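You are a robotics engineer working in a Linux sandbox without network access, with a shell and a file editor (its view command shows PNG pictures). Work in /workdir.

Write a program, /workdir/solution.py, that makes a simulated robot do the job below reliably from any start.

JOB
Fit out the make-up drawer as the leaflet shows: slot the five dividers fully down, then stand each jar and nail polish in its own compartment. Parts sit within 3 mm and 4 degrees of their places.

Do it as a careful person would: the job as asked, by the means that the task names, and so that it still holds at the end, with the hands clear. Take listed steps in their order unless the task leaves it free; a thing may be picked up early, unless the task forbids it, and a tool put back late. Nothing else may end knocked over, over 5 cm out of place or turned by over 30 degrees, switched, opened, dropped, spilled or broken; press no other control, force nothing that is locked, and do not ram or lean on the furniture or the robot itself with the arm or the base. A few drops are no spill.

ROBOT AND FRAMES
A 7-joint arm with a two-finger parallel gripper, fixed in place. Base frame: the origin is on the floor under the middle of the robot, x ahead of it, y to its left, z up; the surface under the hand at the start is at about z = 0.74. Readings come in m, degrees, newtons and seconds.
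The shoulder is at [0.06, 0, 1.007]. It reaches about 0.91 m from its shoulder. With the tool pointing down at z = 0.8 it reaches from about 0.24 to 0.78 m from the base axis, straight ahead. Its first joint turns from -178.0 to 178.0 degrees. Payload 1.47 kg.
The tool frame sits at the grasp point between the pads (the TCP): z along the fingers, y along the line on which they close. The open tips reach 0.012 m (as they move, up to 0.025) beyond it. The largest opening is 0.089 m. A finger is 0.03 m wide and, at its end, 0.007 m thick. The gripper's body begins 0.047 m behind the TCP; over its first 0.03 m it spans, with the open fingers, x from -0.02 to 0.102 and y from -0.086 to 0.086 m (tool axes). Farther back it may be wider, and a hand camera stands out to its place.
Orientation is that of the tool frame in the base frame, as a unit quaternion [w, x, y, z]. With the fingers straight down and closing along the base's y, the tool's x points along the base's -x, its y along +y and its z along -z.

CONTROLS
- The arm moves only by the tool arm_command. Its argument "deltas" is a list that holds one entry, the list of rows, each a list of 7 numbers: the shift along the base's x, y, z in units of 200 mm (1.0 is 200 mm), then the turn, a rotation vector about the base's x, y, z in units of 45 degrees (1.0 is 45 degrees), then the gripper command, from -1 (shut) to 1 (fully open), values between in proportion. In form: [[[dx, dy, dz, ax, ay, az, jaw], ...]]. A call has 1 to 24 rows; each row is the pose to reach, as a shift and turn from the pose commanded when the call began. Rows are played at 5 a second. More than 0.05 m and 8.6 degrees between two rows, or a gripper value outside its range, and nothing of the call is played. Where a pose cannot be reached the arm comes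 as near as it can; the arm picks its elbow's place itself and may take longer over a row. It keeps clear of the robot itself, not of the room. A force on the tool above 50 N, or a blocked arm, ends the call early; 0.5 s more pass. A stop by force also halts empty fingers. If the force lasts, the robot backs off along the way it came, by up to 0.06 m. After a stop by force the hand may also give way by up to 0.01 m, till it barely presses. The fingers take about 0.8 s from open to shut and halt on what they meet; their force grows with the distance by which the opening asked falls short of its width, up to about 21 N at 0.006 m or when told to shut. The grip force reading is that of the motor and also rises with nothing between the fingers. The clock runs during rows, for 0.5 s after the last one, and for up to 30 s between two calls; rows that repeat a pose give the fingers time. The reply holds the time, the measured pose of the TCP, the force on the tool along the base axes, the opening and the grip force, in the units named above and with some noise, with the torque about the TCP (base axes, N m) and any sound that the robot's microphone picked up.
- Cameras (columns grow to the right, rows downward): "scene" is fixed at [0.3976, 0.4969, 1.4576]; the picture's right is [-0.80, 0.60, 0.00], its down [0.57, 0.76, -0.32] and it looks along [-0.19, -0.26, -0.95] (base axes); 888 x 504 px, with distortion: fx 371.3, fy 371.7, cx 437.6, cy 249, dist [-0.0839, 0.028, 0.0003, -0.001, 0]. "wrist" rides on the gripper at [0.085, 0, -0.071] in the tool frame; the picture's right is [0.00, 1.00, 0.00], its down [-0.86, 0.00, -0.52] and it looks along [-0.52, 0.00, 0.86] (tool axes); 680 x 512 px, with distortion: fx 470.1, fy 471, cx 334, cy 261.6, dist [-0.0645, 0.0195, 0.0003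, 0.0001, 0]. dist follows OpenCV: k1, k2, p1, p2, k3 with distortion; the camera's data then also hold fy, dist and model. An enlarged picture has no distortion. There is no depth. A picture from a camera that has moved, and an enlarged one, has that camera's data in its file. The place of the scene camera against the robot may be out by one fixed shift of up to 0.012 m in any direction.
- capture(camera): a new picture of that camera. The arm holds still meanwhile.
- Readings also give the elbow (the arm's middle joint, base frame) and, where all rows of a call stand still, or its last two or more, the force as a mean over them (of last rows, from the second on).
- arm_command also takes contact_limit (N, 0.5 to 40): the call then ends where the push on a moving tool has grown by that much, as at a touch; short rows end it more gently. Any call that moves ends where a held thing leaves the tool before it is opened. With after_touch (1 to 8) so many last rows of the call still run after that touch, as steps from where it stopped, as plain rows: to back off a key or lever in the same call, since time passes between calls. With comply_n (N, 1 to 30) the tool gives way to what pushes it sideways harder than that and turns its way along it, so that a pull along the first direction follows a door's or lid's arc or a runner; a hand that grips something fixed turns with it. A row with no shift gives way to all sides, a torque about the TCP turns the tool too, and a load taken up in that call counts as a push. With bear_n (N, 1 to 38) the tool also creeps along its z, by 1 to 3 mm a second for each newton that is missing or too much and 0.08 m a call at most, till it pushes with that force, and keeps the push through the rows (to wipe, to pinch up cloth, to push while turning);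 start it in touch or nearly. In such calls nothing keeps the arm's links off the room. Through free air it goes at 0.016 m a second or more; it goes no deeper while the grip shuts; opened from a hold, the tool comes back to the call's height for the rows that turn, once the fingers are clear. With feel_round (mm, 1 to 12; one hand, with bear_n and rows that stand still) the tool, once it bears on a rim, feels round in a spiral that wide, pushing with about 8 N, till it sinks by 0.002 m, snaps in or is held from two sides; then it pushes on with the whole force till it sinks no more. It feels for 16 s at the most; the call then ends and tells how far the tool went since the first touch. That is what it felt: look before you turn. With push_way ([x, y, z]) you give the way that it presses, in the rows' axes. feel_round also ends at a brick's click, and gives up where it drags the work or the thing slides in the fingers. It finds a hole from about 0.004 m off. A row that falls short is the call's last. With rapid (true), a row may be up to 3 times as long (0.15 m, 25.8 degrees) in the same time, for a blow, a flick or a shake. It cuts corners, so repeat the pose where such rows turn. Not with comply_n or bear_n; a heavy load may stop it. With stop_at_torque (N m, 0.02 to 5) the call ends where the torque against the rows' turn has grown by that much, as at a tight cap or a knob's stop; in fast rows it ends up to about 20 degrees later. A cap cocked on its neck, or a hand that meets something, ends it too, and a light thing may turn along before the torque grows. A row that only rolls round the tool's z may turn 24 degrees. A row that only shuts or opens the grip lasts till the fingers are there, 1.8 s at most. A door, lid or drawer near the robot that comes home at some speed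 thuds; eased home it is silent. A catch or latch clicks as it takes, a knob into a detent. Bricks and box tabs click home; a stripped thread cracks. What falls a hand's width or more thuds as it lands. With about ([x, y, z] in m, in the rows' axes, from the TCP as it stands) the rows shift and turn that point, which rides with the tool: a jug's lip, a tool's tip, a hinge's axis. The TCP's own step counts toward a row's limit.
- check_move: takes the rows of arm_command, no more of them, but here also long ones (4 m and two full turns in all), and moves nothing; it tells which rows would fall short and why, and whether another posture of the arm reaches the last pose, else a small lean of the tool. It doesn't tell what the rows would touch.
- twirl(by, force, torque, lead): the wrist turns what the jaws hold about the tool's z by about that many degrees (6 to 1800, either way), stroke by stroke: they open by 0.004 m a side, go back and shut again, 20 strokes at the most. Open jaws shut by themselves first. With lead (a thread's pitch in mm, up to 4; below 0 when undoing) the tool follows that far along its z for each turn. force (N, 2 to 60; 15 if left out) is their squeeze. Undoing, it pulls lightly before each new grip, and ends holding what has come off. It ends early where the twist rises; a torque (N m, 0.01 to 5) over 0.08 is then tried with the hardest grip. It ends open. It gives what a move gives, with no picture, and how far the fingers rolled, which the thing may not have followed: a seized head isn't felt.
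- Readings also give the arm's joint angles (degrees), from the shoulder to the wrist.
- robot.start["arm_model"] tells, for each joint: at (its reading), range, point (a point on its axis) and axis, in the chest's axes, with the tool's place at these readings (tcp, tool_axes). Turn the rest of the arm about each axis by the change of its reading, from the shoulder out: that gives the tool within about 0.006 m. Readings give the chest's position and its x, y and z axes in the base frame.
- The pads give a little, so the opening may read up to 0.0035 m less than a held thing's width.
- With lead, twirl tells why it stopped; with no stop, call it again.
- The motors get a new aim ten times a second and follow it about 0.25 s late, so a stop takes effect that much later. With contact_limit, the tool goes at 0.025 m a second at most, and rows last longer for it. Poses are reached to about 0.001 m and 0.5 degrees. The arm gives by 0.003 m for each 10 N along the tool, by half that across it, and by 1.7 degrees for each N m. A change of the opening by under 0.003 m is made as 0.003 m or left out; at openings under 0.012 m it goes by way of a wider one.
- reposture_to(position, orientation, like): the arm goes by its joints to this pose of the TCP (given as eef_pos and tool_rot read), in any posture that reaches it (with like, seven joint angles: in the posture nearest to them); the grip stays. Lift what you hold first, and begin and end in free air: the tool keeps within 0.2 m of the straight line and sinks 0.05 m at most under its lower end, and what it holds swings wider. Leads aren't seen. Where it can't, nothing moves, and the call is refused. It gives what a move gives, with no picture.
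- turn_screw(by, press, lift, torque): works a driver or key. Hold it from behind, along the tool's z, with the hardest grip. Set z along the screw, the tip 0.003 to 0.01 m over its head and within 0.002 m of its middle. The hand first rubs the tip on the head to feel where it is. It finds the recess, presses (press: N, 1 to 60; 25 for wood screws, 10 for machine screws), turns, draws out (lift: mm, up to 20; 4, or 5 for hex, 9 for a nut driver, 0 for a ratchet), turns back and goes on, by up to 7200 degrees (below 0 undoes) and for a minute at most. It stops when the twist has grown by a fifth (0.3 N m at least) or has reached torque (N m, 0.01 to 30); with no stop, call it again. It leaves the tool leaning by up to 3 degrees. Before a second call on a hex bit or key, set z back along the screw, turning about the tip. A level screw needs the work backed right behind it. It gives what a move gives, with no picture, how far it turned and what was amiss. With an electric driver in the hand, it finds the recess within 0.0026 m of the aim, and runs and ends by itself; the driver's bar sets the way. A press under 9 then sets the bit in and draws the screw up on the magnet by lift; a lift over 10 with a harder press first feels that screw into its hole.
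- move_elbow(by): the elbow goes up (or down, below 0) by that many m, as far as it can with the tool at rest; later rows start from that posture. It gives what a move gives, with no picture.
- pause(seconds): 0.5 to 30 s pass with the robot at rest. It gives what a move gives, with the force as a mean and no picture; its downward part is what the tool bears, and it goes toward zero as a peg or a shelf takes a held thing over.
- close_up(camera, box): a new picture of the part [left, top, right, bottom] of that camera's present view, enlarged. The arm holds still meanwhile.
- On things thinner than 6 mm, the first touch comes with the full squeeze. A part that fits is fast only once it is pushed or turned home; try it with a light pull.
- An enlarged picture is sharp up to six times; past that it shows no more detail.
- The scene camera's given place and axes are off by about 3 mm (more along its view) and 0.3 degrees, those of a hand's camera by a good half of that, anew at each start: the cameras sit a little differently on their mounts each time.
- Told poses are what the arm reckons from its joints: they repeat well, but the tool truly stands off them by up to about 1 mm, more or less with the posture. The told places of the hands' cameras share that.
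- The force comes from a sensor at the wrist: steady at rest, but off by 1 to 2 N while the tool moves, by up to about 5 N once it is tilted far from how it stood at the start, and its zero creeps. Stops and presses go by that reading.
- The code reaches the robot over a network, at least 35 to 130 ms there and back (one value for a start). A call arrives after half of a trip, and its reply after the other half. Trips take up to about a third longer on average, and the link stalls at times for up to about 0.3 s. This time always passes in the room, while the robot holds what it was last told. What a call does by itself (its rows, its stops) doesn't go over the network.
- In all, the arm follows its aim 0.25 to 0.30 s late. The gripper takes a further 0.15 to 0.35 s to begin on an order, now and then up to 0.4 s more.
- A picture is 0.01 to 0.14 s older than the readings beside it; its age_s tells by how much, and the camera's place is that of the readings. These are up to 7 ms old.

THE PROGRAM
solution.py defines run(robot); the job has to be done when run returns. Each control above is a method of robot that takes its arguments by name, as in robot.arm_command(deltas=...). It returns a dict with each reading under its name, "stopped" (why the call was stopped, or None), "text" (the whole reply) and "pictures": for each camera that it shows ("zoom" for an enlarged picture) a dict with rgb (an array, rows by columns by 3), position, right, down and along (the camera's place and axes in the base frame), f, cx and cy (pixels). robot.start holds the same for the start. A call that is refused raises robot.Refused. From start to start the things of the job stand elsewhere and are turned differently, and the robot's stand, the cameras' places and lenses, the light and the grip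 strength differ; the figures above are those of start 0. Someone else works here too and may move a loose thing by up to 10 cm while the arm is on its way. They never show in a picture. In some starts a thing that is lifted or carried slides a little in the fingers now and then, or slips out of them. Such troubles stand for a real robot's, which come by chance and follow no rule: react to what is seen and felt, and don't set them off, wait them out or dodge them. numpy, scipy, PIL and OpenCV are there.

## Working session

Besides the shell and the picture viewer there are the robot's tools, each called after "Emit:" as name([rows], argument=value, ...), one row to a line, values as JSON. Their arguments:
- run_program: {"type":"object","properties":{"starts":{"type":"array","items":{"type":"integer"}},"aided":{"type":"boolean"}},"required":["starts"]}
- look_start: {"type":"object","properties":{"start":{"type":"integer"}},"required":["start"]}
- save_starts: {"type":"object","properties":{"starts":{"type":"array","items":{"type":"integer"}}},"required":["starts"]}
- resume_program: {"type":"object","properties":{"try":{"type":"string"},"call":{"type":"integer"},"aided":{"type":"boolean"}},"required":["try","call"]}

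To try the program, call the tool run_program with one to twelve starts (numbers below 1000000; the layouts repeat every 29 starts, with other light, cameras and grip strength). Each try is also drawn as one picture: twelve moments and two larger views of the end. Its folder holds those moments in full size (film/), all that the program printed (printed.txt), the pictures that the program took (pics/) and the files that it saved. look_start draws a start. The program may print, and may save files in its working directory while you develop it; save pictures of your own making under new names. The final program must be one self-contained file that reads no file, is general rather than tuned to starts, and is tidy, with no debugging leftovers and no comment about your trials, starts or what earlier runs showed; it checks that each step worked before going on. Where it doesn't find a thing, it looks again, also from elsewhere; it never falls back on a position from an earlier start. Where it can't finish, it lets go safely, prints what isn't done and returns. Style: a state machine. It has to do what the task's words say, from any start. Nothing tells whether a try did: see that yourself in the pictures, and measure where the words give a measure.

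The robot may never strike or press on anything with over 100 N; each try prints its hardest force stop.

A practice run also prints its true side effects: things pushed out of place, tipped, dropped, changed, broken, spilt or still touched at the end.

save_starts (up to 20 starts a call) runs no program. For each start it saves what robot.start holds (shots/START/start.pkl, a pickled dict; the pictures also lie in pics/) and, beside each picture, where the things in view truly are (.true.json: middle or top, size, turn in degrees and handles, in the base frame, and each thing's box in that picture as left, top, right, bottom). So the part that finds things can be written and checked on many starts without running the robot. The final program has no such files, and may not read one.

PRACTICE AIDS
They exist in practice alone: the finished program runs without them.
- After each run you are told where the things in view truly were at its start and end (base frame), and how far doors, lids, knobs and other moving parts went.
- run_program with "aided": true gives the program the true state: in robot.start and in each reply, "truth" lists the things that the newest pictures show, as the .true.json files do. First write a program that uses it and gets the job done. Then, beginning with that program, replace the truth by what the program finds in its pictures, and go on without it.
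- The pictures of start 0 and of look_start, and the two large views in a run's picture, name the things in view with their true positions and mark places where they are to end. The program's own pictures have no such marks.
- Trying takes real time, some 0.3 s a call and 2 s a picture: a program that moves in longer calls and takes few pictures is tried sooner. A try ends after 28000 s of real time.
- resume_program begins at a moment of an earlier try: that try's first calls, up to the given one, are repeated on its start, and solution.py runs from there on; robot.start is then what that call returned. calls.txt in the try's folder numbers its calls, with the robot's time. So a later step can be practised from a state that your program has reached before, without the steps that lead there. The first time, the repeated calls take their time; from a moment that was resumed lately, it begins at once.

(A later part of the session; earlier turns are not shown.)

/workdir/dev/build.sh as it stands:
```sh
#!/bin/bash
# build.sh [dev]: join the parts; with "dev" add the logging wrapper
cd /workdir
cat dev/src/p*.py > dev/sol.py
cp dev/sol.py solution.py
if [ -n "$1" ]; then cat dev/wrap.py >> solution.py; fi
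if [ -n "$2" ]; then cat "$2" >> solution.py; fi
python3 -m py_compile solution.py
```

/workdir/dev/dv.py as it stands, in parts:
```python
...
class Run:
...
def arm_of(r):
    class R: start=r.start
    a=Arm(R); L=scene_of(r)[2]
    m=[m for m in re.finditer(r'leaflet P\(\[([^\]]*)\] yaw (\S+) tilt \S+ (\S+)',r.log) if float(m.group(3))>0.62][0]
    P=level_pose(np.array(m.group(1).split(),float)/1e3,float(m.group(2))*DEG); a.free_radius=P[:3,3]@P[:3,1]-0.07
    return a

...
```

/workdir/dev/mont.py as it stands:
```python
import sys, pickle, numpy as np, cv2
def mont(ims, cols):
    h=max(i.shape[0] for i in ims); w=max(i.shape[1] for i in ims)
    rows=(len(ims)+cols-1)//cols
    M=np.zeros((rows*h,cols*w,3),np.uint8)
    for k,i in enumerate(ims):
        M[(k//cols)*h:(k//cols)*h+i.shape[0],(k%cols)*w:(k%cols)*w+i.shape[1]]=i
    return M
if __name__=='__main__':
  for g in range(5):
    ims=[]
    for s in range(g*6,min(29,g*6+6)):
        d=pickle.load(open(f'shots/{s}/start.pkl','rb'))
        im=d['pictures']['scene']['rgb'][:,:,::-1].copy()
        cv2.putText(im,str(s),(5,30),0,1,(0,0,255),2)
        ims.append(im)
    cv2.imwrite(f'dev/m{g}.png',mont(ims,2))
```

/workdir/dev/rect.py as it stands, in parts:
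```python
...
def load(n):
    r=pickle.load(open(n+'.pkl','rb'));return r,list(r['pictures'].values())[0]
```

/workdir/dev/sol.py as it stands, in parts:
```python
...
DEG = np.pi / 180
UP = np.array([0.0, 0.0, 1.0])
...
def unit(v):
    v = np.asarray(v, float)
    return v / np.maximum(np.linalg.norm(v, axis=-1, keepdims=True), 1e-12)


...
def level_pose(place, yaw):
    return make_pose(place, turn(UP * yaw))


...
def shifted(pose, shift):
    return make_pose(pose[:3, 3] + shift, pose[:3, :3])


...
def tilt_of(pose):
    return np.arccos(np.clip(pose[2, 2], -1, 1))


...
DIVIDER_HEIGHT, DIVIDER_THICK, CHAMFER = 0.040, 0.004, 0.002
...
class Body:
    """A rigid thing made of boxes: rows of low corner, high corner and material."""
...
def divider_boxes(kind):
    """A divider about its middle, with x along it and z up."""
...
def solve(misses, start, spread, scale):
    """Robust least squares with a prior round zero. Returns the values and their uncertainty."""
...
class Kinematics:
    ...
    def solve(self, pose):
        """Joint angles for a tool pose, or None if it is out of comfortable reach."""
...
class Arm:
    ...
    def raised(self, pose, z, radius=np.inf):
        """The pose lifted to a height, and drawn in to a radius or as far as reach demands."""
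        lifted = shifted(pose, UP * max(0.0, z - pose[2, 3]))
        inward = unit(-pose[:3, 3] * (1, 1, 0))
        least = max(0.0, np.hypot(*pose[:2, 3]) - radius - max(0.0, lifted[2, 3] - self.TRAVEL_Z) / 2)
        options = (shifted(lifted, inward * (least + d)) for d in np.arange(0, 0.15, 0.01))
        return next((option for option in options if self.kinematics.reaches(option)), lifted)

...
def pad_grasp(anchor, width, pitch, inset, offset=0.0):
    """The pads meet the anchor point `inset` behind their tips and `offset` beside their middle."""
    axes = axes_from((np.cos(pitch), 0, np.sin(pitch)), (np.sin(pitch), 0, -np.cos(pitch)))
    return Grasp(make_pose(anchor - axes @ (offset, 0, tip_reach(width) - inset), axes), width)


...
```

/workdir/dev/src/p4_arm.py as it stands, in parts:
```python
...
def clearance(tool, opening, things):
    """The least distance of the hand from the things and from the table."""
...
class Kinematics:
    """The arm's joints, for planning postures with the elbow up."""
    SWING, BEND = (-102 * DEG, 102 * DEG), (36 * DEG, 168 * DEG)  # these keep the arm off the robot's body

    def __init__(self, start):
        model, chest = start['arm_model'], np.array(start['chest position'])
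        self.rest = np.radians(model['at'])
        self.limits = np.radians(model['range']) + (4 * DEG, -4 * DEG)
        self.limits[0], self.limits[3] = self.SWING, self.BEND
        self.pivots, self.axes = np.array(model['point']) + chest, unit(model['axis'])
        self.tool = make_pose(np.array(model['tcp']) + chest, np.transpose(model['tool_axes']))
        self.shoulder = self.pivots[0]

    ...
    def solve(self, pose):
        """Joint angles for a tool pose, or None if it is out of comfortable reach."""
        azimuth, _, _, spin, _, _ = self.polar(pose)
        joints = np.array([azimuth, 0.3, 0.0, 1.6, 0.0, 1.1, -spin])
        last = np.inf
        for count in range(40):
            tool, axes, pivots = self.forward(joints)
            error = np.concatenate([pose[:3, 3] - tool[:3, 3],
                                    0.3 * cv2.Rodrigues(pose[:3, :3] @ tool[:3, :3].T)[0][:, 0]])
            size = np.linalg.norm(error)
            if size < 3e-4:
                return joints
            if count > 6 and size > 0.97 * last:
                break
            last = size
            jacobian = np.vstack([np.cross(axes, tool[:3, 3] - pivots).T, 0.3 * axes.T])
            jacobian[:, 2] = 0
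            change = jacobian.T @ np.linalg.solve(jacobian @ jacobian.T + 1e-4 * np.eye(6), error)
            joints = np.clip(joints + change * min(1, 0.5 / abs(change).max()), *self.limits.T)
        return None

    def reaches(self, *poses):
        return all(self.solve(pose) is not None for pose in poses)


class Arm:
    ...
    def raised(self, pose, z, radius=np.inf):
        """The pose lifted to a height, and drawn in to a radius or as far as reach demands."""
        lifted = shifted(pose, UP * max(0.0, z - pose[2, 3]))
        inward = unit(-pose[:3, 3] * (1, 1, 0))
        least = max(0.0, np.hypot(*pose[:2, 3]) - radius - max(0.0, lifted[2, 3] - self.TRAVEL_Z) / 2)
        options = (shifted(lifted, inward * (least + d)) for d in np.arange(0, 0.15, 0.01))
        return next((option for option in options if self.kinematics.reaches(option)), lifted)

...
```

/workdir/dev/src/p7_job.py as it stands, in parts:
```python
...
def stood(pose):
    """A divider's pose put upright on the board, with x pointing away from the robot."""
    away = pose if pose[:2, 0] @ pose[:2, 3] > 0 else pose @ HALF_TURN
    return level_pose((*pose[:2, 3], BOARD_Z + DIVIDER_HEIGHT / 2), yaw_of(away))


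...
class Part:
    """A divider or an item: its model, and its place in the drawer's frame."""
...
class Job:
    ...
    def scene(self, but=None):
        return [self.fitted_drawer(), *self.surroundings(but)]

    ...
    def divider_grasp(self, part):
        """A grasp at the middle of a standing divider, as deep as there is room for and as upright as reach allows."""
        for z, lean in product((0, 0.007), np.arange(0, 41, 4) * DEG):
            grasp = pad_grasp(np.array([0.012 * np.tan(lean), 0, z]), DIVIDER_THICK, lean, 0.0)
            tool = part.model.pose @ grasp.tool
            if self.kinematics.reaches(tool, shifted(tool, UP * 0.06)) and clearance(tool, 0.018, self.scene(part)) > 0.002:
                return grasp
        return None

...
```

```bash
cd /workdir; cat > /tmp/q2.py <<'E'
import sys; sys.path.insert(0,'/workdir/dev')
from dv import *
r=Run('runs/022_start311'); arm=arm_of(r); K=arm.kinematics
pose=level_pose((-0.0438,0.7518,0.769),45.7*DEG)
K.limits[0]=(-2.2,2.2); K.limits[3]=(10*DEG,168*DEG)
for x in (0,-0.03,-0.06,0.03):
  for lean in (0,8,16,24,32,40):
    g=pad_grasp(np.array([x+0.012*np.tan(lean*DEG),0,0]),DIVIDER_THICK,lean*DEG,0.0)
    t=pose@g.tool
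    js=[K.solve(p) for p in (t,shifted(t,UP*0.06),arm.raised(shifted(t,UP*0.06),0.93,arm.free_radius))]
    print(x,lean,[None if j is None else np.degrees(j).round().astype(int).tolist() for j in js])
print(arm.free_radius)
# all layouts
import json
for k in range(29):
    f=glob.glob('shots/%d/pics/*scene*.true.json'%k)+glob.glob('shots/%d/*scene*.true.json'%k)
    T=json.load(open(f[0])); T=T if isinstance(T,list) else T.get('things',T)
    L=[t for t in T if t['name']=='long divider']
    if L:
        c=max((np.array(t['centre']) for t in L),key=lambda c:c[1]); d=c[:2]-(0.06,0)
        print(k,c.round(3),'r %.3f az %.1f'%(np.hypot(*d),np.degrees(np.arctan2(d[1],d[0]))),len(L))
E
python3 /tmp/q2.py
```

```text
0 0 [None, None, [98, 56, 0, 39, 0, 85, 53]]
0 8 [None, None, [100, 50, 0, 50, -7, 75, 56]]
0 16 [[102, 70, 0, 39, -15, 63, 62], [102, 68, 0, 33, -14, 70, 60], [102, 44, 0, 62, -15, 65, 62]]
0 24 [[103, 63, 0, 53, -25, 53, 71], [103, 59, 0, 52, -24, 58, 68], [104, 40, 0, 71, -24, 58, 69]]
0 32 [[104, 61, 0, 61, -38, 47, 82], [105, 55, 0, 61, -35, 52, 78], [106, 38, 0, 77, -35, 53, 78]]
0 40 [[106, 60, 0, 65, -51, 46, 94], [106, 54, 0, 66, -48, 49, 89], [107, 37, 0, 82, -47, 51, 88]]
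-0.03 0 [None, None, [100, 57, 0, 36, 0, 86, 54]]
-0.03 8 [[102, 71, 0, 35, -7, 69, 58], None, [102, 52, 0, 48, -7, 76, 58]]
-0.03 16 [[103, 62, 0, 53, -16, 57, 66], [104, 58, 0, 50, -15, 64, 64], [104, 45, 0, 60, -15, 66, 64]]
-0.03 24 [[105, 58, 0, 62, -27, 50, 75], [105, 54, 0, 61, -25, 56, 72], [106, 41, 0, 69, -24, 60, 71]]
-0.03 32 [[106, 57, 0, 67, -40, 46, 86], [107, 51, 0, 67, -37, 51, 82], [108, 39, 0, 75, -35, 55, 80]]
-0.03 40 [[108, 56, 0, 70, -53, 46, 98], [108, 50, 0, 72, -49, 49, 93], [109, 38, 0, 80, -46, 53, 89]]
-0.06 0 [[102, 74, 0, 28, 0, 78, 56], None, [102, 59, 0, 33, 0, 88, 56]]
-0.06 8 [[104, 62, 0, 51, -8, 62, 61], [104, 59, 0, 47, -7, 70, 60], [104, 53, 0, 45, -7, 78, 60]]
-0.06 16 [[105, 57, 0, 62, -17, 54, 69], [106, 53, 0, 60, -16, 60, 67], [106, 46, 0, 58, -15, 68, 65]]
-0.06 24 [[107, 55, 0, 69, -28, 48, 79], [107, 50, 0, 68, -26, 54, 76], [108, 43, 0, 67, -24, 61, 72]]
-0.06 32 [[108, 53, 0, 73, -41, 46, 90], [109, 48, 0, 73, -38, 50, 86], [110, 40, 0, 73, -35, 57, 81]]
-0.06 40 [[110, 53, 0, 75, -54, 46, 101], [110, 47, 0, 76, -50, 49, 96], [111, 39, 0, 77, -46, 55, 90]]
0.03 0 [None, None, [97, 55, 0, 41, 0, 85, 51]]
0.03 8 [None, None, [99, 49, 0, 52, -7, 74, 55]]
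0.03 16 [None, None, [101, 43, 0, 64, -15, 64, 60]]
0.03 24 [[101, 71, 0, 40, -23, 58, 66], [102, 67, 0, 37, -22, 64, 64], [102, 39, 0, 73, -24, 57, 68]]
0.03 32 [[102, 66, 0, 52, -36, 49, 77], [103, 61, 0, 52, -33, 54, 74], [104, 37, 0, 79, -35, 52, 77]]
0.03 40 [[103, 64, 0, 58, -49, 46, 89], [104, 58, 0, 59, -46, 50, 85], [105, 36, 0, 83, -47, 49, 88]]
0.7000358851317754
0 [-0.016  0.74   0.769] r 0.744 az 95.9 2
1 [0.053 0.744 0.769] r 0.744 az 90.5 2
2 [0.056 0.665 0.769] r 0.665 az 90.3 2
3 [0.053 0.654 0.769] r 0.654 az 90.6 2
4 [0.101 0.652 0.769] r 0.653 az 86.4 2
5 [0.064 0.657 0.769] r 0.657 az 89.7 2
6 [0.108 0.664 0.769] r 0.666 az 85.9 2
7 [0.485 0.587 0.769] r 0.725 az 54.1 2
8 [0.5   0.625 0.769] r 0.764 az 54.9 2
9 [0.053 0.725 0.769] r 0.725 az 90.6 2
10 [-0.014  0.697  0.769] r 0.701 az 96.1 2
11 [-0.006  0.771  0.769] r 0.774 az 94.9 2
12 [0.12  0.603 0.769] r 0.606 az 84.3 2
13 [0.041 0.691 0.769] r 0.691 az 91.6 2
14 [0.028 0.748 0.769] r 0.749 az 92.4 2
15 [-0.036  0.727  0.769] r 0.733 az 97.5 2
16 [0.12  0.598 0.769] r 0.601 az 84.3 2
17 [0.081 0.716 0.769] r 0.716 az 88.3 2
18 [0.093 0.678 0.769] r 0.679 az 87.2 2
19 [-0.005  0.727  0.769] r 0.730 az 95.1 2
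20 [0.05  0.656 0.769] r 0.656 az 90.9 2
21 [-0.043  0.754  0.769] r 0.761 az 97.8 2
22 [0.14  0.712 0.769] r 0.716 az 83.6 2
23 [-0.049  0.765  0.769] r 0.773 az 98.1 2
24 [0.018 0.689 0.769] r 0.690 az 93.5 2
25 [-0.03   0.718  0.769] r 0.724 az 97.1 2
26 [0.096 0.677 0.769] r 0.678 az 87.0 2
27 [-0.01   0.714  0.769] r 0.717 az 95.6 2
28 [0.005 0.713 0.769] r 0.715 az 94.4 2
```

```bash
cd /workdir; python3 - <<'E'
p='dev/src/p4_arm.py'
s=open(p).read()
s=s.replace("""    SWING, BEND = (-102 * DEG, 102 * DEG), (36 * DEG, 168 * DEG)  # these keep the arm off the robot's body
""","""    SWING, EASY_SWING, BEND = 106.5 * DEG, 102 * DEG, (36 * DEG, 168 * DEG)  # to keep off the robot's body
""")
s=s.replace("self.limits[0], self.limits[3] = self.SWING, self.BEND","self.limits[0], self.limits[3] = (-self.SWING, self.SWING), self.BEND")
s=s.replace('''or None if it is out of comfortable reach."""''','''or None if it is out of reach."""''')
s=s.replace("""    def reaches(self, *poses):
        return all(self.solve(pose) is not None for pose in poses)
""","""    def reaches(self, *poses, swing=EASY_SWING):
        return all(joints is not None and abs(joints[0]) <= swing for joints in map(self.solve, poses))
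""")
s=s.replace("return next((option for option in options if self.kinematics.reaches(option)), lifted)","return next((option for option in options if self.kinematics.solve(option) is not None), lifted)")
open(p,'w').write(s)
p='dev/src/p7_job.py'
s=open(p).read()
s=s.replace("""            if self.kinematics.reaches(tool, shifted(tool, UP * 0.06)) and clearance(tool, 0.018, self.scene(part)) > 0.002:
""","""            if (self.kinematics.reaches(tool, shifted(tool, UP * 0.06), swing=Kinematics.SWING)
                    and clearance(tool, 0.018, self.scene(part)) > 0.002):
""")
open(p,'w').write(s)
E
dev/build.sh dev
cat > /tmp/q3.py <<'E'
import sys; sys.path.insert(0,'/workdir/dev')
from dv import *
import json
for k in range(29):
    st=pickle.load(open('shots/%d/start.pkl'%k,'rb'))
    class R: start=st
    J=Job(R); arm=J.arm; K=arm.kinematics
    f=glob.glob('shots/%d/pics/*scene*.true.json'%k)+glob.glob('shots/%d/*scene*.true.json'%k)
    T=json.load(open(f[0])); T=T if isinstance(T,list) else T.get('things',T)
    t=max((t for t in T if t['name']=='long divider'),key=lambda t:t['centre'][1])
    dr=[t for t in T if t['name']=='make-up drawer'][0]
    yaw=[v for kk,v in t.items() if 'turn' in kk or 'yaw' in kk][0]
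    out=[]
    for e in (0,0.004,0.012):
        c=np.array(t['centre']); c[:2]+=e*unit(np.array([-0.5,1.0]))
        pose=stood(level_pose(c,yaw*DEG))
        J.scene=lambda p:[]
        arm.free_radius=0.70
        g=J.divider_grasp(Part('a','long',Body(divider_boxes('long'),pose)))
        if not g: out.append(None); continue
        tool=pose@g.tool
        js=[K.solve(p) for p in (tool,shifted(tool,UP*0.06),arm.raised(shifted(tool,UP*0.06),0.93,0.70),arm.raised(shifted(tool,UP*0.06),0.87,0.64))]
        out.append((round(180-tilt_of(tool)/DEG),[None if j is None else round(j[0]/DEG,1) for j in js]))
    print(k,out)
E
python3 /tmp/q3.py | sed 's/np.float64//g'
```

```text
0 [(12, [(98.8), (98.9), (99.4), (99.6)]), (16, [(99.7), (99.9), (100.5), (100.7)]), (16, [(100.0), (100.2), (100.7), (100.9)])]
1 [(12, [(93.1), (93.3), (93.8), (94.0)]), (12, [(93.3), (93.5), (93.9), (94.2)]), (16, [(94.3), (94.5), (95.1), (95.3)])]
2 [(0, [(90.3), (90.3), (90.3), (90.6)]), (0, [(90.5), (90.5), (90.5), (90.7)]), (0, [(90.8), (90.8), (90.8), (91.1)])]
3 [(0, [(90.6), (90.6), (90.6), (90.8)]), (0, [(90.8), (90.8), (90.8), (90.9)]), (0, [(91.1), (91.1), (91.1), (91.3)])]
4 [(0, [(86.4), (86.4), (86.4), (86.6)]), (0, [(86.6), (86.6), (86.6), (86.8)]), (0, [(86.9), (86.9), (86.9), (87.2)])]
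5 [(0, [(89.6), (89.6), (89.6), (89.8)]), (0, [(89.8), (89.8), (89.8), (90.0)]), (0, [(90.1), (90.1), (90.1), (90.3)])]
6 [(0, [(85.9), (85.9), (85.9), (86.1)]), (0, [(86.0), (86.0), (86.0), (86.3)]), (0, [(86.4), (86.4), (86.4), (86.7)])]
7 [(4, [(55.1), (55.2), (55.6), (55.9)]), (8, [(56.4), (56.5), (57.0), (57.3)]), (8, [(57.0), (57.1), (57.6), (57.9)])]
8 [(24, [(60.4), (60.7), (61.6), (61.7)]), (24, [(60.7), (61.0), (61.9), (62.0)]), (24, [(61.3), (61.6), (62.5), (62.6)])]
9 [(4, [(91.5), (91.5), (91.8), (92.2)]), (8, [(92.5), (92.6), (92.9), (93.2)]), (8, [(92.8), (92.8), (93.2), (93.6)])]
10 [(0, [(96.1), (96.1), (96.1), (96.5)]), (0, [(96.2), (96.2), (96.3), (96.6)]), (0, [(96.4), (96.4), (96.5), (96.9)])]
11 [(24, [(99.9), (100.1), (100.9), (100.9)]), (24, [(100.0), (100.3), (101.0), (101.0)]), (28, [(100.9), (101.2), (102.0), (102.0)])]
12 [(0, [(84.3), (84.3), (84.3), (84.3)]), (0, [(84.5), (84.5), (84.5), (84.5)]), (0, [(84.9), (84.9), (84.9), (84.9)])]
13 [(0, [(91.6), (91.6), (91.6), (92.0)]), (0, [(91.7), (91.7), (91.7), (92.1)]), (0, [(92.0), (92.0), (92.1), (92.4)])]
14 [(12, [(95.1), (95.3), (95.7), (96.0)]), (16, [(96.0), (96.2), (96.8), (97.0)]), (16, [(96.3), (96.5), (97.1), (97.3)])]
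15 [(8, [(99.4), (99.5), (99.8), (100.2)]), (8, [(99.6), (99.7), (100.0), (100.3)]), (12, [(100.6), (100.8), (101.2), (101.5)])]
16 [(0, [(84.3), (84.3), (84.3), (84.3)]), (0, [(84.5), (84.5), (84.5), (84.5)]), (0, [(84.9), (84.9), (84.9), (84.9)])]
17 [(4, [(89.2), (89.3), (89.5), (89.9)]), (4, [(89.4), (89.4), (89.6), (90.1)]), (4, [(89.7), (89.7), (90.0), (90.4)])]
18 [(0, [(87.2), (87.2), (87.2), (87.6)]), (0, [(87.4), (87.4), (87.4), (87.7)]), (0, [(87.7), (87.7), (87.7), (88.1)])]
19 [(8, [(97.0), (97.1), (97.4), (97.7)]), (8, [(97.1), (97.2), (97.5), (97.9)]), (12, [(98.2), (98.4), (98.8), (99.1)])]
20 [(0, [(90.9), (90.9), (90.9), (91.0)]), (0, [(91.0), (91.0), (91.0), (91.2)]), (0, [(91.3), (91.3), (91.3), (91.5)])]
21 [(20, [(102.3), (102.5), (103.1), (103.2)]), (20, [(102.4), (102.7), (103.3), (103.4)]), (24, [(103.4), (103.6), (104.3), (104.4)])]
22 [(4, [(84.4), (84.4), (84.7), (85.1)]), (4, [(84.6), (84.6), (84.9), (85.3)]), (4, [(84.9), (85.0), (85.3), (85.7)])]
23 [(24, [(103.7), (104.0), (104.6), (104.7)]), (28, [(104.5), (104.8), (105.5), (105.6)]), (32, [(105.4), (105.7), None, (105.9)])]
24 [(0, [(93.5), (93.5), (93.5), (93.8)]), (0, [(93.6), (93.6), (93.6), (94.0)]), (0, [(93.9), (93.9), (93.9), (94.3)])]
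25 [(4, [(98.1), (98.2), (98.3), (98.7)]), (8, [(99.1), (99.2), (99.5), (99.8)]), (8, [(99.3), (99.4), (99.7), (100.1)])]
26 [(0, [(87.0), (87.0), (87.0), (87.3)]), (0, [(87.1), (87.1), (87.1), (87.5)]), (0, [(87.4), (87.4), (87.4), (87.9)])]
27 [(4, [(96.6), (96.6), (96.8), (97.2)]), (4, [(96.7), (96.8), (96.9), (97.3)]), (8, [(97.9), (98.0), (98.3), (98.6)])]
28 [(4, [(95.4), (95.4), (95.6), (96.0)]), (4, [(95.5), (95.5), (95.7), (96.1)]), (8, [(96.7), (96.8), (97.0), (97.4)])]
```

Emit:
run_program(starts=[340,342,319,322,324,328,331,337,339,347], aided=true)

```text
start 340: the program ran to its end; ended at 896 s after 620 calls; force stops 0; side effects: none; picture: runs/023_start340/film.png
truly, at the start (base frame, m): make-up drawer middle [0.197, 0.534, 0.788], turned -44.0 degrees; long divider middle [-0.043, 0.754, 0.769], turned 46.0 degrees; long divider middle [-0.019, 0.73, 0.769], turned 46.0 degrees; short divider middle [0.006, 0.707, 0.769], turned 46.0 degrees; short divider middle [0.03, 0.683, 0.769], turned 46.0 degrees; short divider middle [0.054, 0.659, 0.769], turned 46.0 degrees; pink jar middle [0.535, 0.44, 0.777], turned -60.0 degrees; blue jar middle [0.377, 0.198, 0.774], turned -65.0 degrees; yellow jar middle [0.503, 0.325, 0.774], turned 57.0 degrees; red nail polish middle [0.447, 0.494, 0.779], turned -69.0 degrees; purple nail polish middle [0.404, 0.555, 0.779], turned 55.0 degrees; teal nail polish middle [0.29, 0.27, 0.779], turned -165.0 degrees; green work board middle [0.19, 0.527, 0.751], turned -44.0 degrees
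truly, at the end (base frame, m): make-up drawer middle [0.197, 0.534, 0.788], turned -44.0 degrees; long divider middle [0.183, 0.52, 0.775], turned 136.0 degrees; long divider middle [0.228, 0.566, 0.775], turned 136.0 degrees; short divider middle [0.159, 0.589, 0.775], turned 46.0 degrees; short divider middle [0.205, 0.543, 0.775], turned 46.0 degrees; short divider middle [0.252, 0.497, 0.775], turned 46.0 degrees; pink jar middle [0.18, 0.658, 0.783], turned -14.0 degrees; blue jar middle [0.227, 0.611, 0.783], turned 37.0 degrees; yellow jar middle [0.32, 0.519, 0.783], turned 87.0 degrees; red nail polish middle [0.092, 0.567, 0.785], turned -69.0 degrees; purple nail polish middle [0.228, 0.52, 0.785], turned 40.0 degrees; teal nail polish middle [0.231, 0.43, 0.785], turned -165.0 degrees; green work board middle [0.19, 0.527, 0.751], turned -44.0 degrees; purple t-shirt middle [-0.126, 0.874, 0.773], its own corners (two of the hem, then the upper outer ends) [[-0.07, 0.85, 0.741], [-0.139, 0.852, 0.741], [-0.193, 0.956, 0.744], [-0.12, 0.92, 0.741]], the middle of its top edge [-0.114, 0.904, 0.802], 18% lying open
The drawer is fitted out.

start 342: the program ran to its end; ended at 957 s after 671 calls; force stops 0; side effects: none; picture: runs/023_start342/film.png
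truly, at the start (base frame, m): make-up drawer middle [0.184, 0.538, 0.788], turned -46.0 degrees; long divider middle [-0.049, 0.765, 0.769], turned 44.0 degrees; long divider middle [-0.025, 0.741, 0.769], turned 44.0 degrees; short divider middle [-0.001, 0.716, 0.769], turned 44.0 degrees; short divider middle [0.022, 0.692, 0.769], turned 44.0 degrees; short divider middle [0.046, 0.667, 0.769], turned 44.0 degrees; pink jar middle [0.459, 0.43, 0.777], turned -89.0 degrees; blue jar middle [0.289, 0.221, 0.777], turned 70.0 degrees; yellow jar middle [0.39, 0.26, 0.777], turned -98.0 degrees; red nail polish middle [0.468, 0.561, 0.757], turned -42.0 degrees; purple nail polish middle [0.323, 0.412, 0.779], turned 149.0 degrees; teal nail polish middle [0.304, 0.319, 0.779], turned 109.0 degrees; folded teal t-shirt middle [0.56, 0.16, 0.771], turned -44.0 degrees; folded teal t-shirt middle [0.563, 0.17, 0.75], turned -46.0 degrees
truly, at the end (base frame, m): make-up drawer middle [0.184, 0.538, 0.788], turned -46.0 degrees; long divider middle [0.17, 0.525, 0.775], turned 134.0 degrees; long divider middle [0.216, 0.569, 0.775], turned 134.0 degrees; short divider middle [0.148, 0.593, 0.775], turned 44.0 degrees; short divider middle [0.193, 0.546, 0.775], turned 44.0 degrees; short divider middle [0.238, 0.5, 0.775], turned 44.0 degrees; pink jar middle [0.172, 0.66, 0.783], turned -45.0 degrees; blue jar middle [0.217, 0.614, 0.783], turned 100.0 degrees; yellow jar middle [0.308, 0.52, 0.783], turned -144.0 degrees; red nail polish middle [0.081, 0.573, 0.785], turned -31.0 degrees; purple nail polish middle [0.216, 0.524, 0.785], turned 88.0 degrees; teal nail polish middle [0.215, 0.433, 0.785], turned 122.0 degrees; green work board middle [0.177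, 0.531, 0.751], turned -46.0 degrees; drawer leaflet middle [0.371, 0.811, 0.873], turned -50.0 degrees
The drawer is fitted out.

start 319: the program ran to its end; ended at 1011 s after 713 calls; force stops 0; side effects: none; picture: runs/023_start319/film.png
truly, at the start (base frame, m): make-up drawer middle [0.214, 0.509, 0.788], turned -47.0 degrees; long divider middle [-0.016, 0.74, 0.769], turned 43.0 degrees; long divider middle [0.008, 0.715, 0.769], turned 43.0 degrees; short divider middle [0.031, 0.69, 0.769], turned 43.0 degrees; short divider middle [0.054, 0.665, 0.769], turned 43.0 degrees; short divider middle [0.077, 0.64, 0.769], turned 43.0 degrees; pink jar middle [0.479, 0.303, 0.777], turned 40.0 degrees; blue jar middle [0.154, 0.311, 0.777], turned -79.0 degrees; yellow jar middle [0.296, 0.149, 0.777], turned 49.0 degrees; red nail polish middle [0.391, 0.39, 0.779], turned 173.0 degrees; purple nail polish middle [0.566, 0.465, 0.758], turned -48.0 degrees; teal nail polish middle [0.341, 0.311, 0.779], turned 175.0 degrees; green work board middle [0.207, 0.502, 0.751], turned -47.0 degrees
truly, at the end (base frame, m): make-up drawer middle [0.214, 0.509, 0.788], turned -47.0 degrees; long divider middle [0.2, 0.496, 0.775], turned 133.0 degrees; long divider middle [0.246, 0.54, 0.775], turned 133.0 degrees; short divider middle [0.179, 0.565, 0.775], turned 43.0 degrees; short divider middle [0.224, 0.518, 0.775], turned 43.0 degrees; short divider middle [0.267, 0.47, 0.775], turned 43.0 degrees; pink jar middle [0.203, 0.634, 0.783], turned 98.0 degrees; blue jar middle [0.247, 0.584, 0.783], turned -79.0 degrees; yellow jar middle [0.335, 0.49, 0.783], turned -31.0 degrees; red nail polish middle [0.11, 0.546,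 0.785], turned 169.0 degrees; purple nail polish middle [0.244, 0.493, 0.785], turned -33.0 degrees; teal nail polish middle [0.243, 0.404, 0.785], turned 174.0 degrees; green work board middle [0.207, 0.503, 0.751], turned -47.0 degrees; drawer leaflet middle [0.433, 0.746, 0.873], turned -37.0 degrees
The drawer is fitted out.

start 322: the program ran to its end; ended at 1112 s after 766 calls; force stops 0; side effects: none; picture: runs/023_start322/film.png
truly, at the start (base frame, m): make-up drawer middle [0.29, 0.431, 0.788], turned -45.0 degrees; long divider middle [0.053, 0.654, 0.769], turned 45.0 degrees; long divider middle [0.077, 0.63, 0.769], turned 45.0 degrees; short divider middle [0.101, 0.606, 0.769], turned 45.0 degrees; short divider middle [0.125, 0.582, 0.769], turned 45.0 degrees; short divider middle [0.149, 0.558, 0.769], turned 45.0 degrees; pink jar middle [0.512, 0.173, 0.777], turned -64.0 degrees; blue jar middle [0.421, 0.09, 0.777], turned 103.0 degrees; yellow jar middle [0.653, 0.281, 0.774], turned 113.0 degrees; red nail polish middle [0.467, 0.279, 0.779], turned 9.0 degrees; purple nail polish middle [0.548, 0.479, 0.757], turned -47.0 degrees; teal nail polish middle [0.339, 0.199, 0.779], turned -118.0 degrees; green work board middle [0.283, 0.424, 0.751], turned -45.0 degrees
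truly, at the end (base frame, m): make-up drawer middle [0.29, 0.431, 0.788], turned -45.0 degrees; long divider middle [0.276, 0.418, 0.775], turned 135.0 degrees; long divider middle [0.321, 0.463, 0.775], turned 135.0 degrees; short divider middle [0.252, 0.486, 0.775], turned 45.0 degrees; short divider middle [0.298, 0.44, 0.775], turned 45.0 degrees; short divider middle [0.344, 0.394, 0.775], turned 45.0 degrees; pink jar middle [0.274, 0.554, 0.783], turned 11.0 degrees; blue jar middle [0.321, 0.508, 0.783], turned 163.0 degrees; yellow jar middle [0.411, 0.417, 0.783], turned 180.0 degrees; red nail polish middle [0.186, 0.464, 0.785], turned 24.0 degrees; purple nail polish middle [0.321, 0.417, 0.785], turned -105.0 degrees; teal nail polish middle [0.323, 0.327, 0.785], turned -102.0 degrees; green work board middle [0.283, 0.424, 0.751], turned -45.0 degrees
The drawer is fitted out.

start 324: the program ran to its end; ended at 845 s after 581 calls; force stops 0; side effects: none; picture: runs/023_start324/film.png
truly, at the start (base frame, m): make-up drawer middle [0.305, 0.439, 0.788], turned -44.0 degrees; long divider middle [0.064, 0.657, 0.769], turned 46.0 degrees; long divider middle [0.088, 0.634, 0.769], turned 46.0 degrees; short divider middle [0.113, 0.61, 0.769], turned 46.0 degrees; short divider middle [0.137, 0.587, 0.769], turned 46.0 degrees; short divider middle [0.162, 0.563, 0.769], turned 46.0 degrees; pink jar middle [0.628, 0.275, 0.777], turned -155.0 degrees; blue jar middle [0.397, 0.063, 0.773], turned 38.0 degrees; yellow jar middle [0.474, 0.21, 0.777], turned 135.0 degrees; red nail polish middle [0.45, 0.51, 0.779], turned -45.0 degrees; purple nail polish middle [0.49, 0.286, 0.779], turned 134.0 degrees;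 teal nail polish middle [0.444, 0.315, 0.779], turned 58.0 degrees; green work board middle [0.298, 0.432, 0.751], turned -44.0 degrees
truly, at the end (base frame, m): make-up drawer middle [0.305, 0.439, 0.788], turned -44.0 degrees; long divider middle [0.291, 0.425, 0.775], turned 136.0 degrees; long divider middle [0.335, 0.471, 0.775], turned 136.0 degrees; short divider middle [0.266, 0.493, 0.775], turned 46.0 degrees; short divider middle [0.313, 0.448, 0.775], turned 46.0 degrees; short divider middle [0.36, 0.403, 0.775], turned 46.0 degrees; pink jar middle [0.286, 0.562, 0.783], turned -94.0 degrees; blue jar middle [0.333, 0.516, 0.783], turned 64.0 degrees; yellow jar middle [0.427, 0.427, 0.783], turned 107.0 degrees; red nail polish middle [0.199, 0.47, 0.785], turned -40.0 degrees; purple nail polish middle [0.336, 0.426, 0.785], turned 151.0 degrees; teal nail polish middle [0.339, 0.336, 0.785], turned 119.0 degrees; green work board middle [0.298, 0.432, 0.751], turned -44.0 degrees
The drawer is fitted out.

start 328: the program ran to its end; ended at 980 s after 709 calls; force stops 0; side effects: none; picture: runs/023_start328/film.png
truly, at the start (base frame, m): make-up drawer middle [0.29, 0.502, 0.788], turned -45.0 degrees; long divider middle [0.053, 0.725, 0.769], turned 45.0 degrees; long divider middle [0.077, 0.701, 0.769], turned 45.0 degrees; short divider middle [0.101, 0.677, 0.769], turned 45.0 degrees; short divider middle [0.125, 0.653, 0.769], turned 45.0 degrees; short divider middle [0.149, 0.629, 0.769], turned 45.0 degrees; pink jar middle [0.675, 0.318, 0.764], turned -130.0 degrees; blue jar middle [0.376, 0.126, 0.774], turned 141.0 degrees; yellow jar middle [0.474, 0.199, 0.777], turned -37.0 degrees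; red nail polish middle [0.421, 0.317, 0.779], turned 73.0 degrees; purple nail polish middle [0.561, 0.41, 0.779], turned 130.0 degrees; teal nail polish middle [0.461, 0.362, 0.779], turned 29.0 degrees; green work board middle [0.283, 0.495, 0.751], turned -45.0 degrees
truly, at the end (base frame, m): make-up drawer middle [0.29, 0.502, 0.788], turned -45.0 degrees; long divider middle [0.276, 0.489, 0.775], turned 135.0 degrees; long divider middle [0.321, 0.534, 0.775], turned 135.0 degrees; short divider middle [0.253, 0.557, 0.775], turned 45.0 degrees; short divider middle [0.298, 0.511, 0.775], turned 45.0 degrees; short divider middle [0.344, 0.465, 0.775], turned 45.0 degrees; pink jar middle [0.275, 0.626, 0.783], turned -100.0 degrees; blue jar middle [0.323, 0.579, 0.783], turned -4.0 degrees; yellow jar middle [0.413, 0.488, 0.783], turned -59.0 degrees; red nail polish middle [0.185, 0.536, 0.785], turned 73.0 degrees; purple nail polish middle [0.32, 0.487, 0.785], turned 129.0 degrees; teal nail polish middle [0.321, 0.396, 0.785], turned 29.0 degrees; green work board middle [0.283, 0.495, 0.751], turned -45.0 degrees; drawer leaflet middle [0.49, 0.737, 0.873], turned -39.0 degrees
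The drawer is fitted out.

start 331: the program ran to its end; ended at 1377 s after 979 calls; force stops 0; side effects: md jar pink on the floor; picture: runs/023_start331/film.png
truly, at the start (base frame, m): make-up drawer middle [0.354, 0.377, 0.788], turned -46.0 degrees; long divider middle [0.12, 0.603, 0.769], turned 44.0 degrees; long divider middle [0.144, 0.579, 0.769], turned 44.0 degrees; short divider middle [0.168, 0.554, 0.769], turned 44.0 degrees; short divider middle [0.191, 0.53, 0.769], turned 44.0 degrees; short divider middle [0.215, 0.506, 0.769], turned 44.0 degrees; pink jar middle [0.408, 0.026, 0.773], turned -152.0 degrees; blue jar middle [0.657, 0.112, 0.764], turned 40.0 degrees; yellow jar middle [0.722, 0.176, 0.764], turned 48.0 degrees; red nail polish middle [0.634, 0.317, 0.779], turned 4.0 degrees; purple nail polish middle [0.467, 0.173, 0.779], turned -162.0 degrees; teal nail polish middle [0.529, 0.211, 0.779], turned 54.0 degrees; green work board middle [0.347, 0.37, 0.751], turned -46.0 degrees; drawer leaflet middle [0.556, 0.635, 0.873], turned -38.0 degrees
truly, at the end (base frame, m): make-up drawer middle [0.354, 0.377, 0.788], turned -46.0 degrees; long divider middle [0.34, 0.364, 0.775], turned 134.0 degrees; long divider middle [0.386, 0.408, 0.775], turned 134.0 degrees; short divider middle [0.318, 0.433, 0.775], turned 44.0 degrees; short divider middle [0.362, 0.386, 0.775], turned 44.0 degrees; short divider middle [0.408, 0.339, 0.775], turned 44.0 degrees; pink jar middle [0.378, -0.682, 0.025], turned 100.0 degrees; blue jar middle [0.385, 0.454, 0.783], turned -169.0 degrees; yellow jar middle [0.476, 0.361, 0.783], turned 4.0 degrees; red nail polish middle [0.249, 0.411, 0.785], turned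 17.0 degrees; purple nail polish middle [0.385, 0.364, 0.785], turned -148.0 degrees; teal nail polish middle [0.385, 0.273, 0.785], turned 71.0 degrees; folded teal t-shirt middle [0.737, -0.016, 0.771], turned -44.0 degrees; folded teal t-shirt middle [0.74, -0.007, 0.75], turned -46.0 degrees
Not done: pink jar - the pink jar is not found

start 337: the program ran to its end; ended at 904 s after 642 calls; force stops 0; side effects: none; picture: runs/023_start337/film.png
truly, at the start (base frame, m): make-up drawer middle [0.331, 0.457, 0.788], turned -45.0 degrees; long divider middle [0.093, 0.678, 0.769], turned 45.0 degrees; long divider middle [0.117, 0.654, 0.769], turned 45.0 degrees; short divider middle [0.141, 0.631, 0.769], turned 45.0 degrees; short divider middle [0.165, 0.607, 0.769], turned 45.0 degrees; short divider middle [0.19, 0.583, 0.769], turned 45.0 degrees; pink jar middle [0.63, 0.28, 0.777], turned -161.0 degrees; blue jar middle [0.5, 0.142, 0.777], turned 29.0 degrees; yellow jar middle [0.506, 0.256, 0.777], turned -127.0 degrees; red nail polish middle [0.545, 0.349, 0.779], turned 175.0 degrees; purple nail polish middle [0.629, 0.462, 0.757], turned 128.0 degrees; teal nail polish middle [0.389, 0.231, 0.779], turned 93.0 degrees; green work board middle [0.324, 0.45, 0.751], turned -45.0 degrees
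truly, at the end (base frame, m): make-up drawer middle [0.331, 0.457, 0.788], turned -45.0 degrees; long divider middle [0.317, 0.443, 0.775], turned 135.0 degrees; long divider middle [0.362, 0.489, 0.775], turned 135.0 degrees; short divider middle [0.294, 0.512, 0.775], turned 45.0 degrees; short divider middle [0.34, 0.467, 0.775], turned 45.0 degrees; short divider middle [0.386, 0.421, 0.775], turned 46.0 degrees; pink jar middle [0.316, 0.579, 0.783], turned -101.0 degrees; blue jar middle [0.363, 0.535, 0.783], turned 88.0 degrees; yellow jar middle [0.454, 0.444, 0.783], turned -157.0 degrees; red nail polish middle [0.227, 0.49, 0.785], turned -170.0 degrees; purple nail polish middle [0.363, 0.443, 0.785], turned 134.0 degrees; teal nail polish middle [0.365, 0.353, 0.785], turned 107.0 degrees; green work board middle [0.324, 0.45, 0.751], turned -45.0 degrees
The drawer is fitted out.

start 339: the program ran to its end; ended at 939 s after 655 calls; force stops 0; side effects: none; picture: runs/023_start339/film.png
truly, at the start (base frame, m): make-up drawer middle [0.283, 0.429, 0.788], turned -46.0 degrees; long divider middle [0.05, 0.656, 0.769], turned 44.0 degrees; long divider middle [0.073, 0.631, 0.769], turned 44.0 degrees; short divider middle [0.097, 0.607, 0.769], turned 44.0 degrees; short divider middle [0.121, 0.583, 0.769], turned 44.0 degrees; short divider middle [0.144, 0.558, 0.769], turned 44.0 degrees; pink jar middle [0.624, 0.34, 0.774], turned 2.0 degrees; blue jar middle [0.4, 0.108, 0.777], turned -149.0 degrees; yellow jar middle [0.491, 0.124, 0.774], turned 104.0 degrees; red nail polish middle [0.466, 0.275, 0.779], turned 60.0 degrees; purple nail polish middle [0.38, 0.231, 0.779], turned 97.0 degrees; teal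 nail polish middle [0.501, 0.51, 0.757], turned -44.0 degrees; green work board middle [0.276, 0.422, 0.751], turned -46.0 degrees
truly, at the end (base frame, m): make-up drawer middle [0.283, 0.429, 0.788], turned -46.0 degrees; long divider middle [0.269, 0.415, 0.775], turned 134.0 degrees; long divider middle [0.315, 0.46, 0.775], turned 134.0 degrees; short divider middle [0.247, 0.484, 0.775], turned 44.0 degrees; short divider middle [0.292, 0.437, 0.775], turned 44.0 degrees; short divider middle [0.337, 0.39, 0.775], turned 44.0 degrees; pink jar middle [0.271, 0.553, 0.783], turned 49.0 degrees; blue jar middle [0.316, 0.505, 0.783], turned -90.0 degrees; yellow jar middle [0.406, 0.411, 0.783], turned 134.0 degrees; red nail polish middle [0.178, 0.463, 0.785], turned 74.0 degrees; purple nail polish middle [0.314, 0.414, 0.785], turned 110.0 degrees; teal nail polish middle [0.314, 0.323, 0.785], turned -80.0 degrees; green work board middle [0.276, 0.422, 0.751], turned -46.0 degrees
The drawer is fitted out.

start 347: the program ran to its end; ended at 1364 s after 742 calls; force stops 0; side effects: none; picture: runs/023_start347/film.png
truly, at the start (base frame, m): make-up drawer middle [0.238, 0.486, 0.788], turned -46.0 degrees; long divider middle [0.005, 0.713, 0.769], turned 44.0 degrees; long divider middle [0.028, 0.689, 0.769], turned 44.0 degrees; short divider middle [0.052, 0.664, 0.769], turned 44.0 degrees; short divider middle [0.075, 0.64, 0.769], turned 44.0 degrees; short divider middle [0.099, 0.615, 0.769], turned 44.0 degrees; pink jar middle [0.327, 0.13, 0.777], turned -60.0 degrees; blue jar middle [0.176, 0.289, 0.777], turned -144.0 degrees; yellow jar middle [0.525, 0.203, 0.764], turned -143.0 degrees; red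 nail polish middle [0.43, 0.395, 0.779], turned -70.0 degrees; purple nail polish middle [0.466, 0.487, 0.779], turned -180.0 degrees; teal nail polish middle [0.319, 0.265, 0.779], turned -46.0 degrees; green work board middle [0.23, 0.479, 0.751], turned -46.0 degrees
truly, at the end (base frame, m): make-up drawer middle [0.238, 0.486, 0.788], turned -46.0 degrees; long divider middle [0.224, 0.472, 0.775], turned 134.0 degrees; long divider middle [0.269, 0.517, 0.775], turned 134.0 degrees; short divider middle [0.246, 0.495, 0.775], turned 44.0 degrees; short divider middle [0.292, 0.448, 0.775], turned 44.0 degrees; pink jar middle [0.224, 0.61, 0.783], turned 3.0 degrees; blue jar middle [0.269, 0.562, 0.783], turned -144.0 degrees; yellow jar middle [0.359, 0.469, 0.783], turned -5.0 degrees; red nail polish middle [0.32, 0.413, 0.786], turned -60.0 degrees; teal nail polish middle [0.268, 0.381, 0.785], turned -47.0 degrees; green work board middle [0.23, 0.479, 0.751], turned -46.0 degrees; drawer leaflet middle [0.454, 0.725, 0.873], turned -46.0 degrees
Not done: red nail polish - the fingers met something
```

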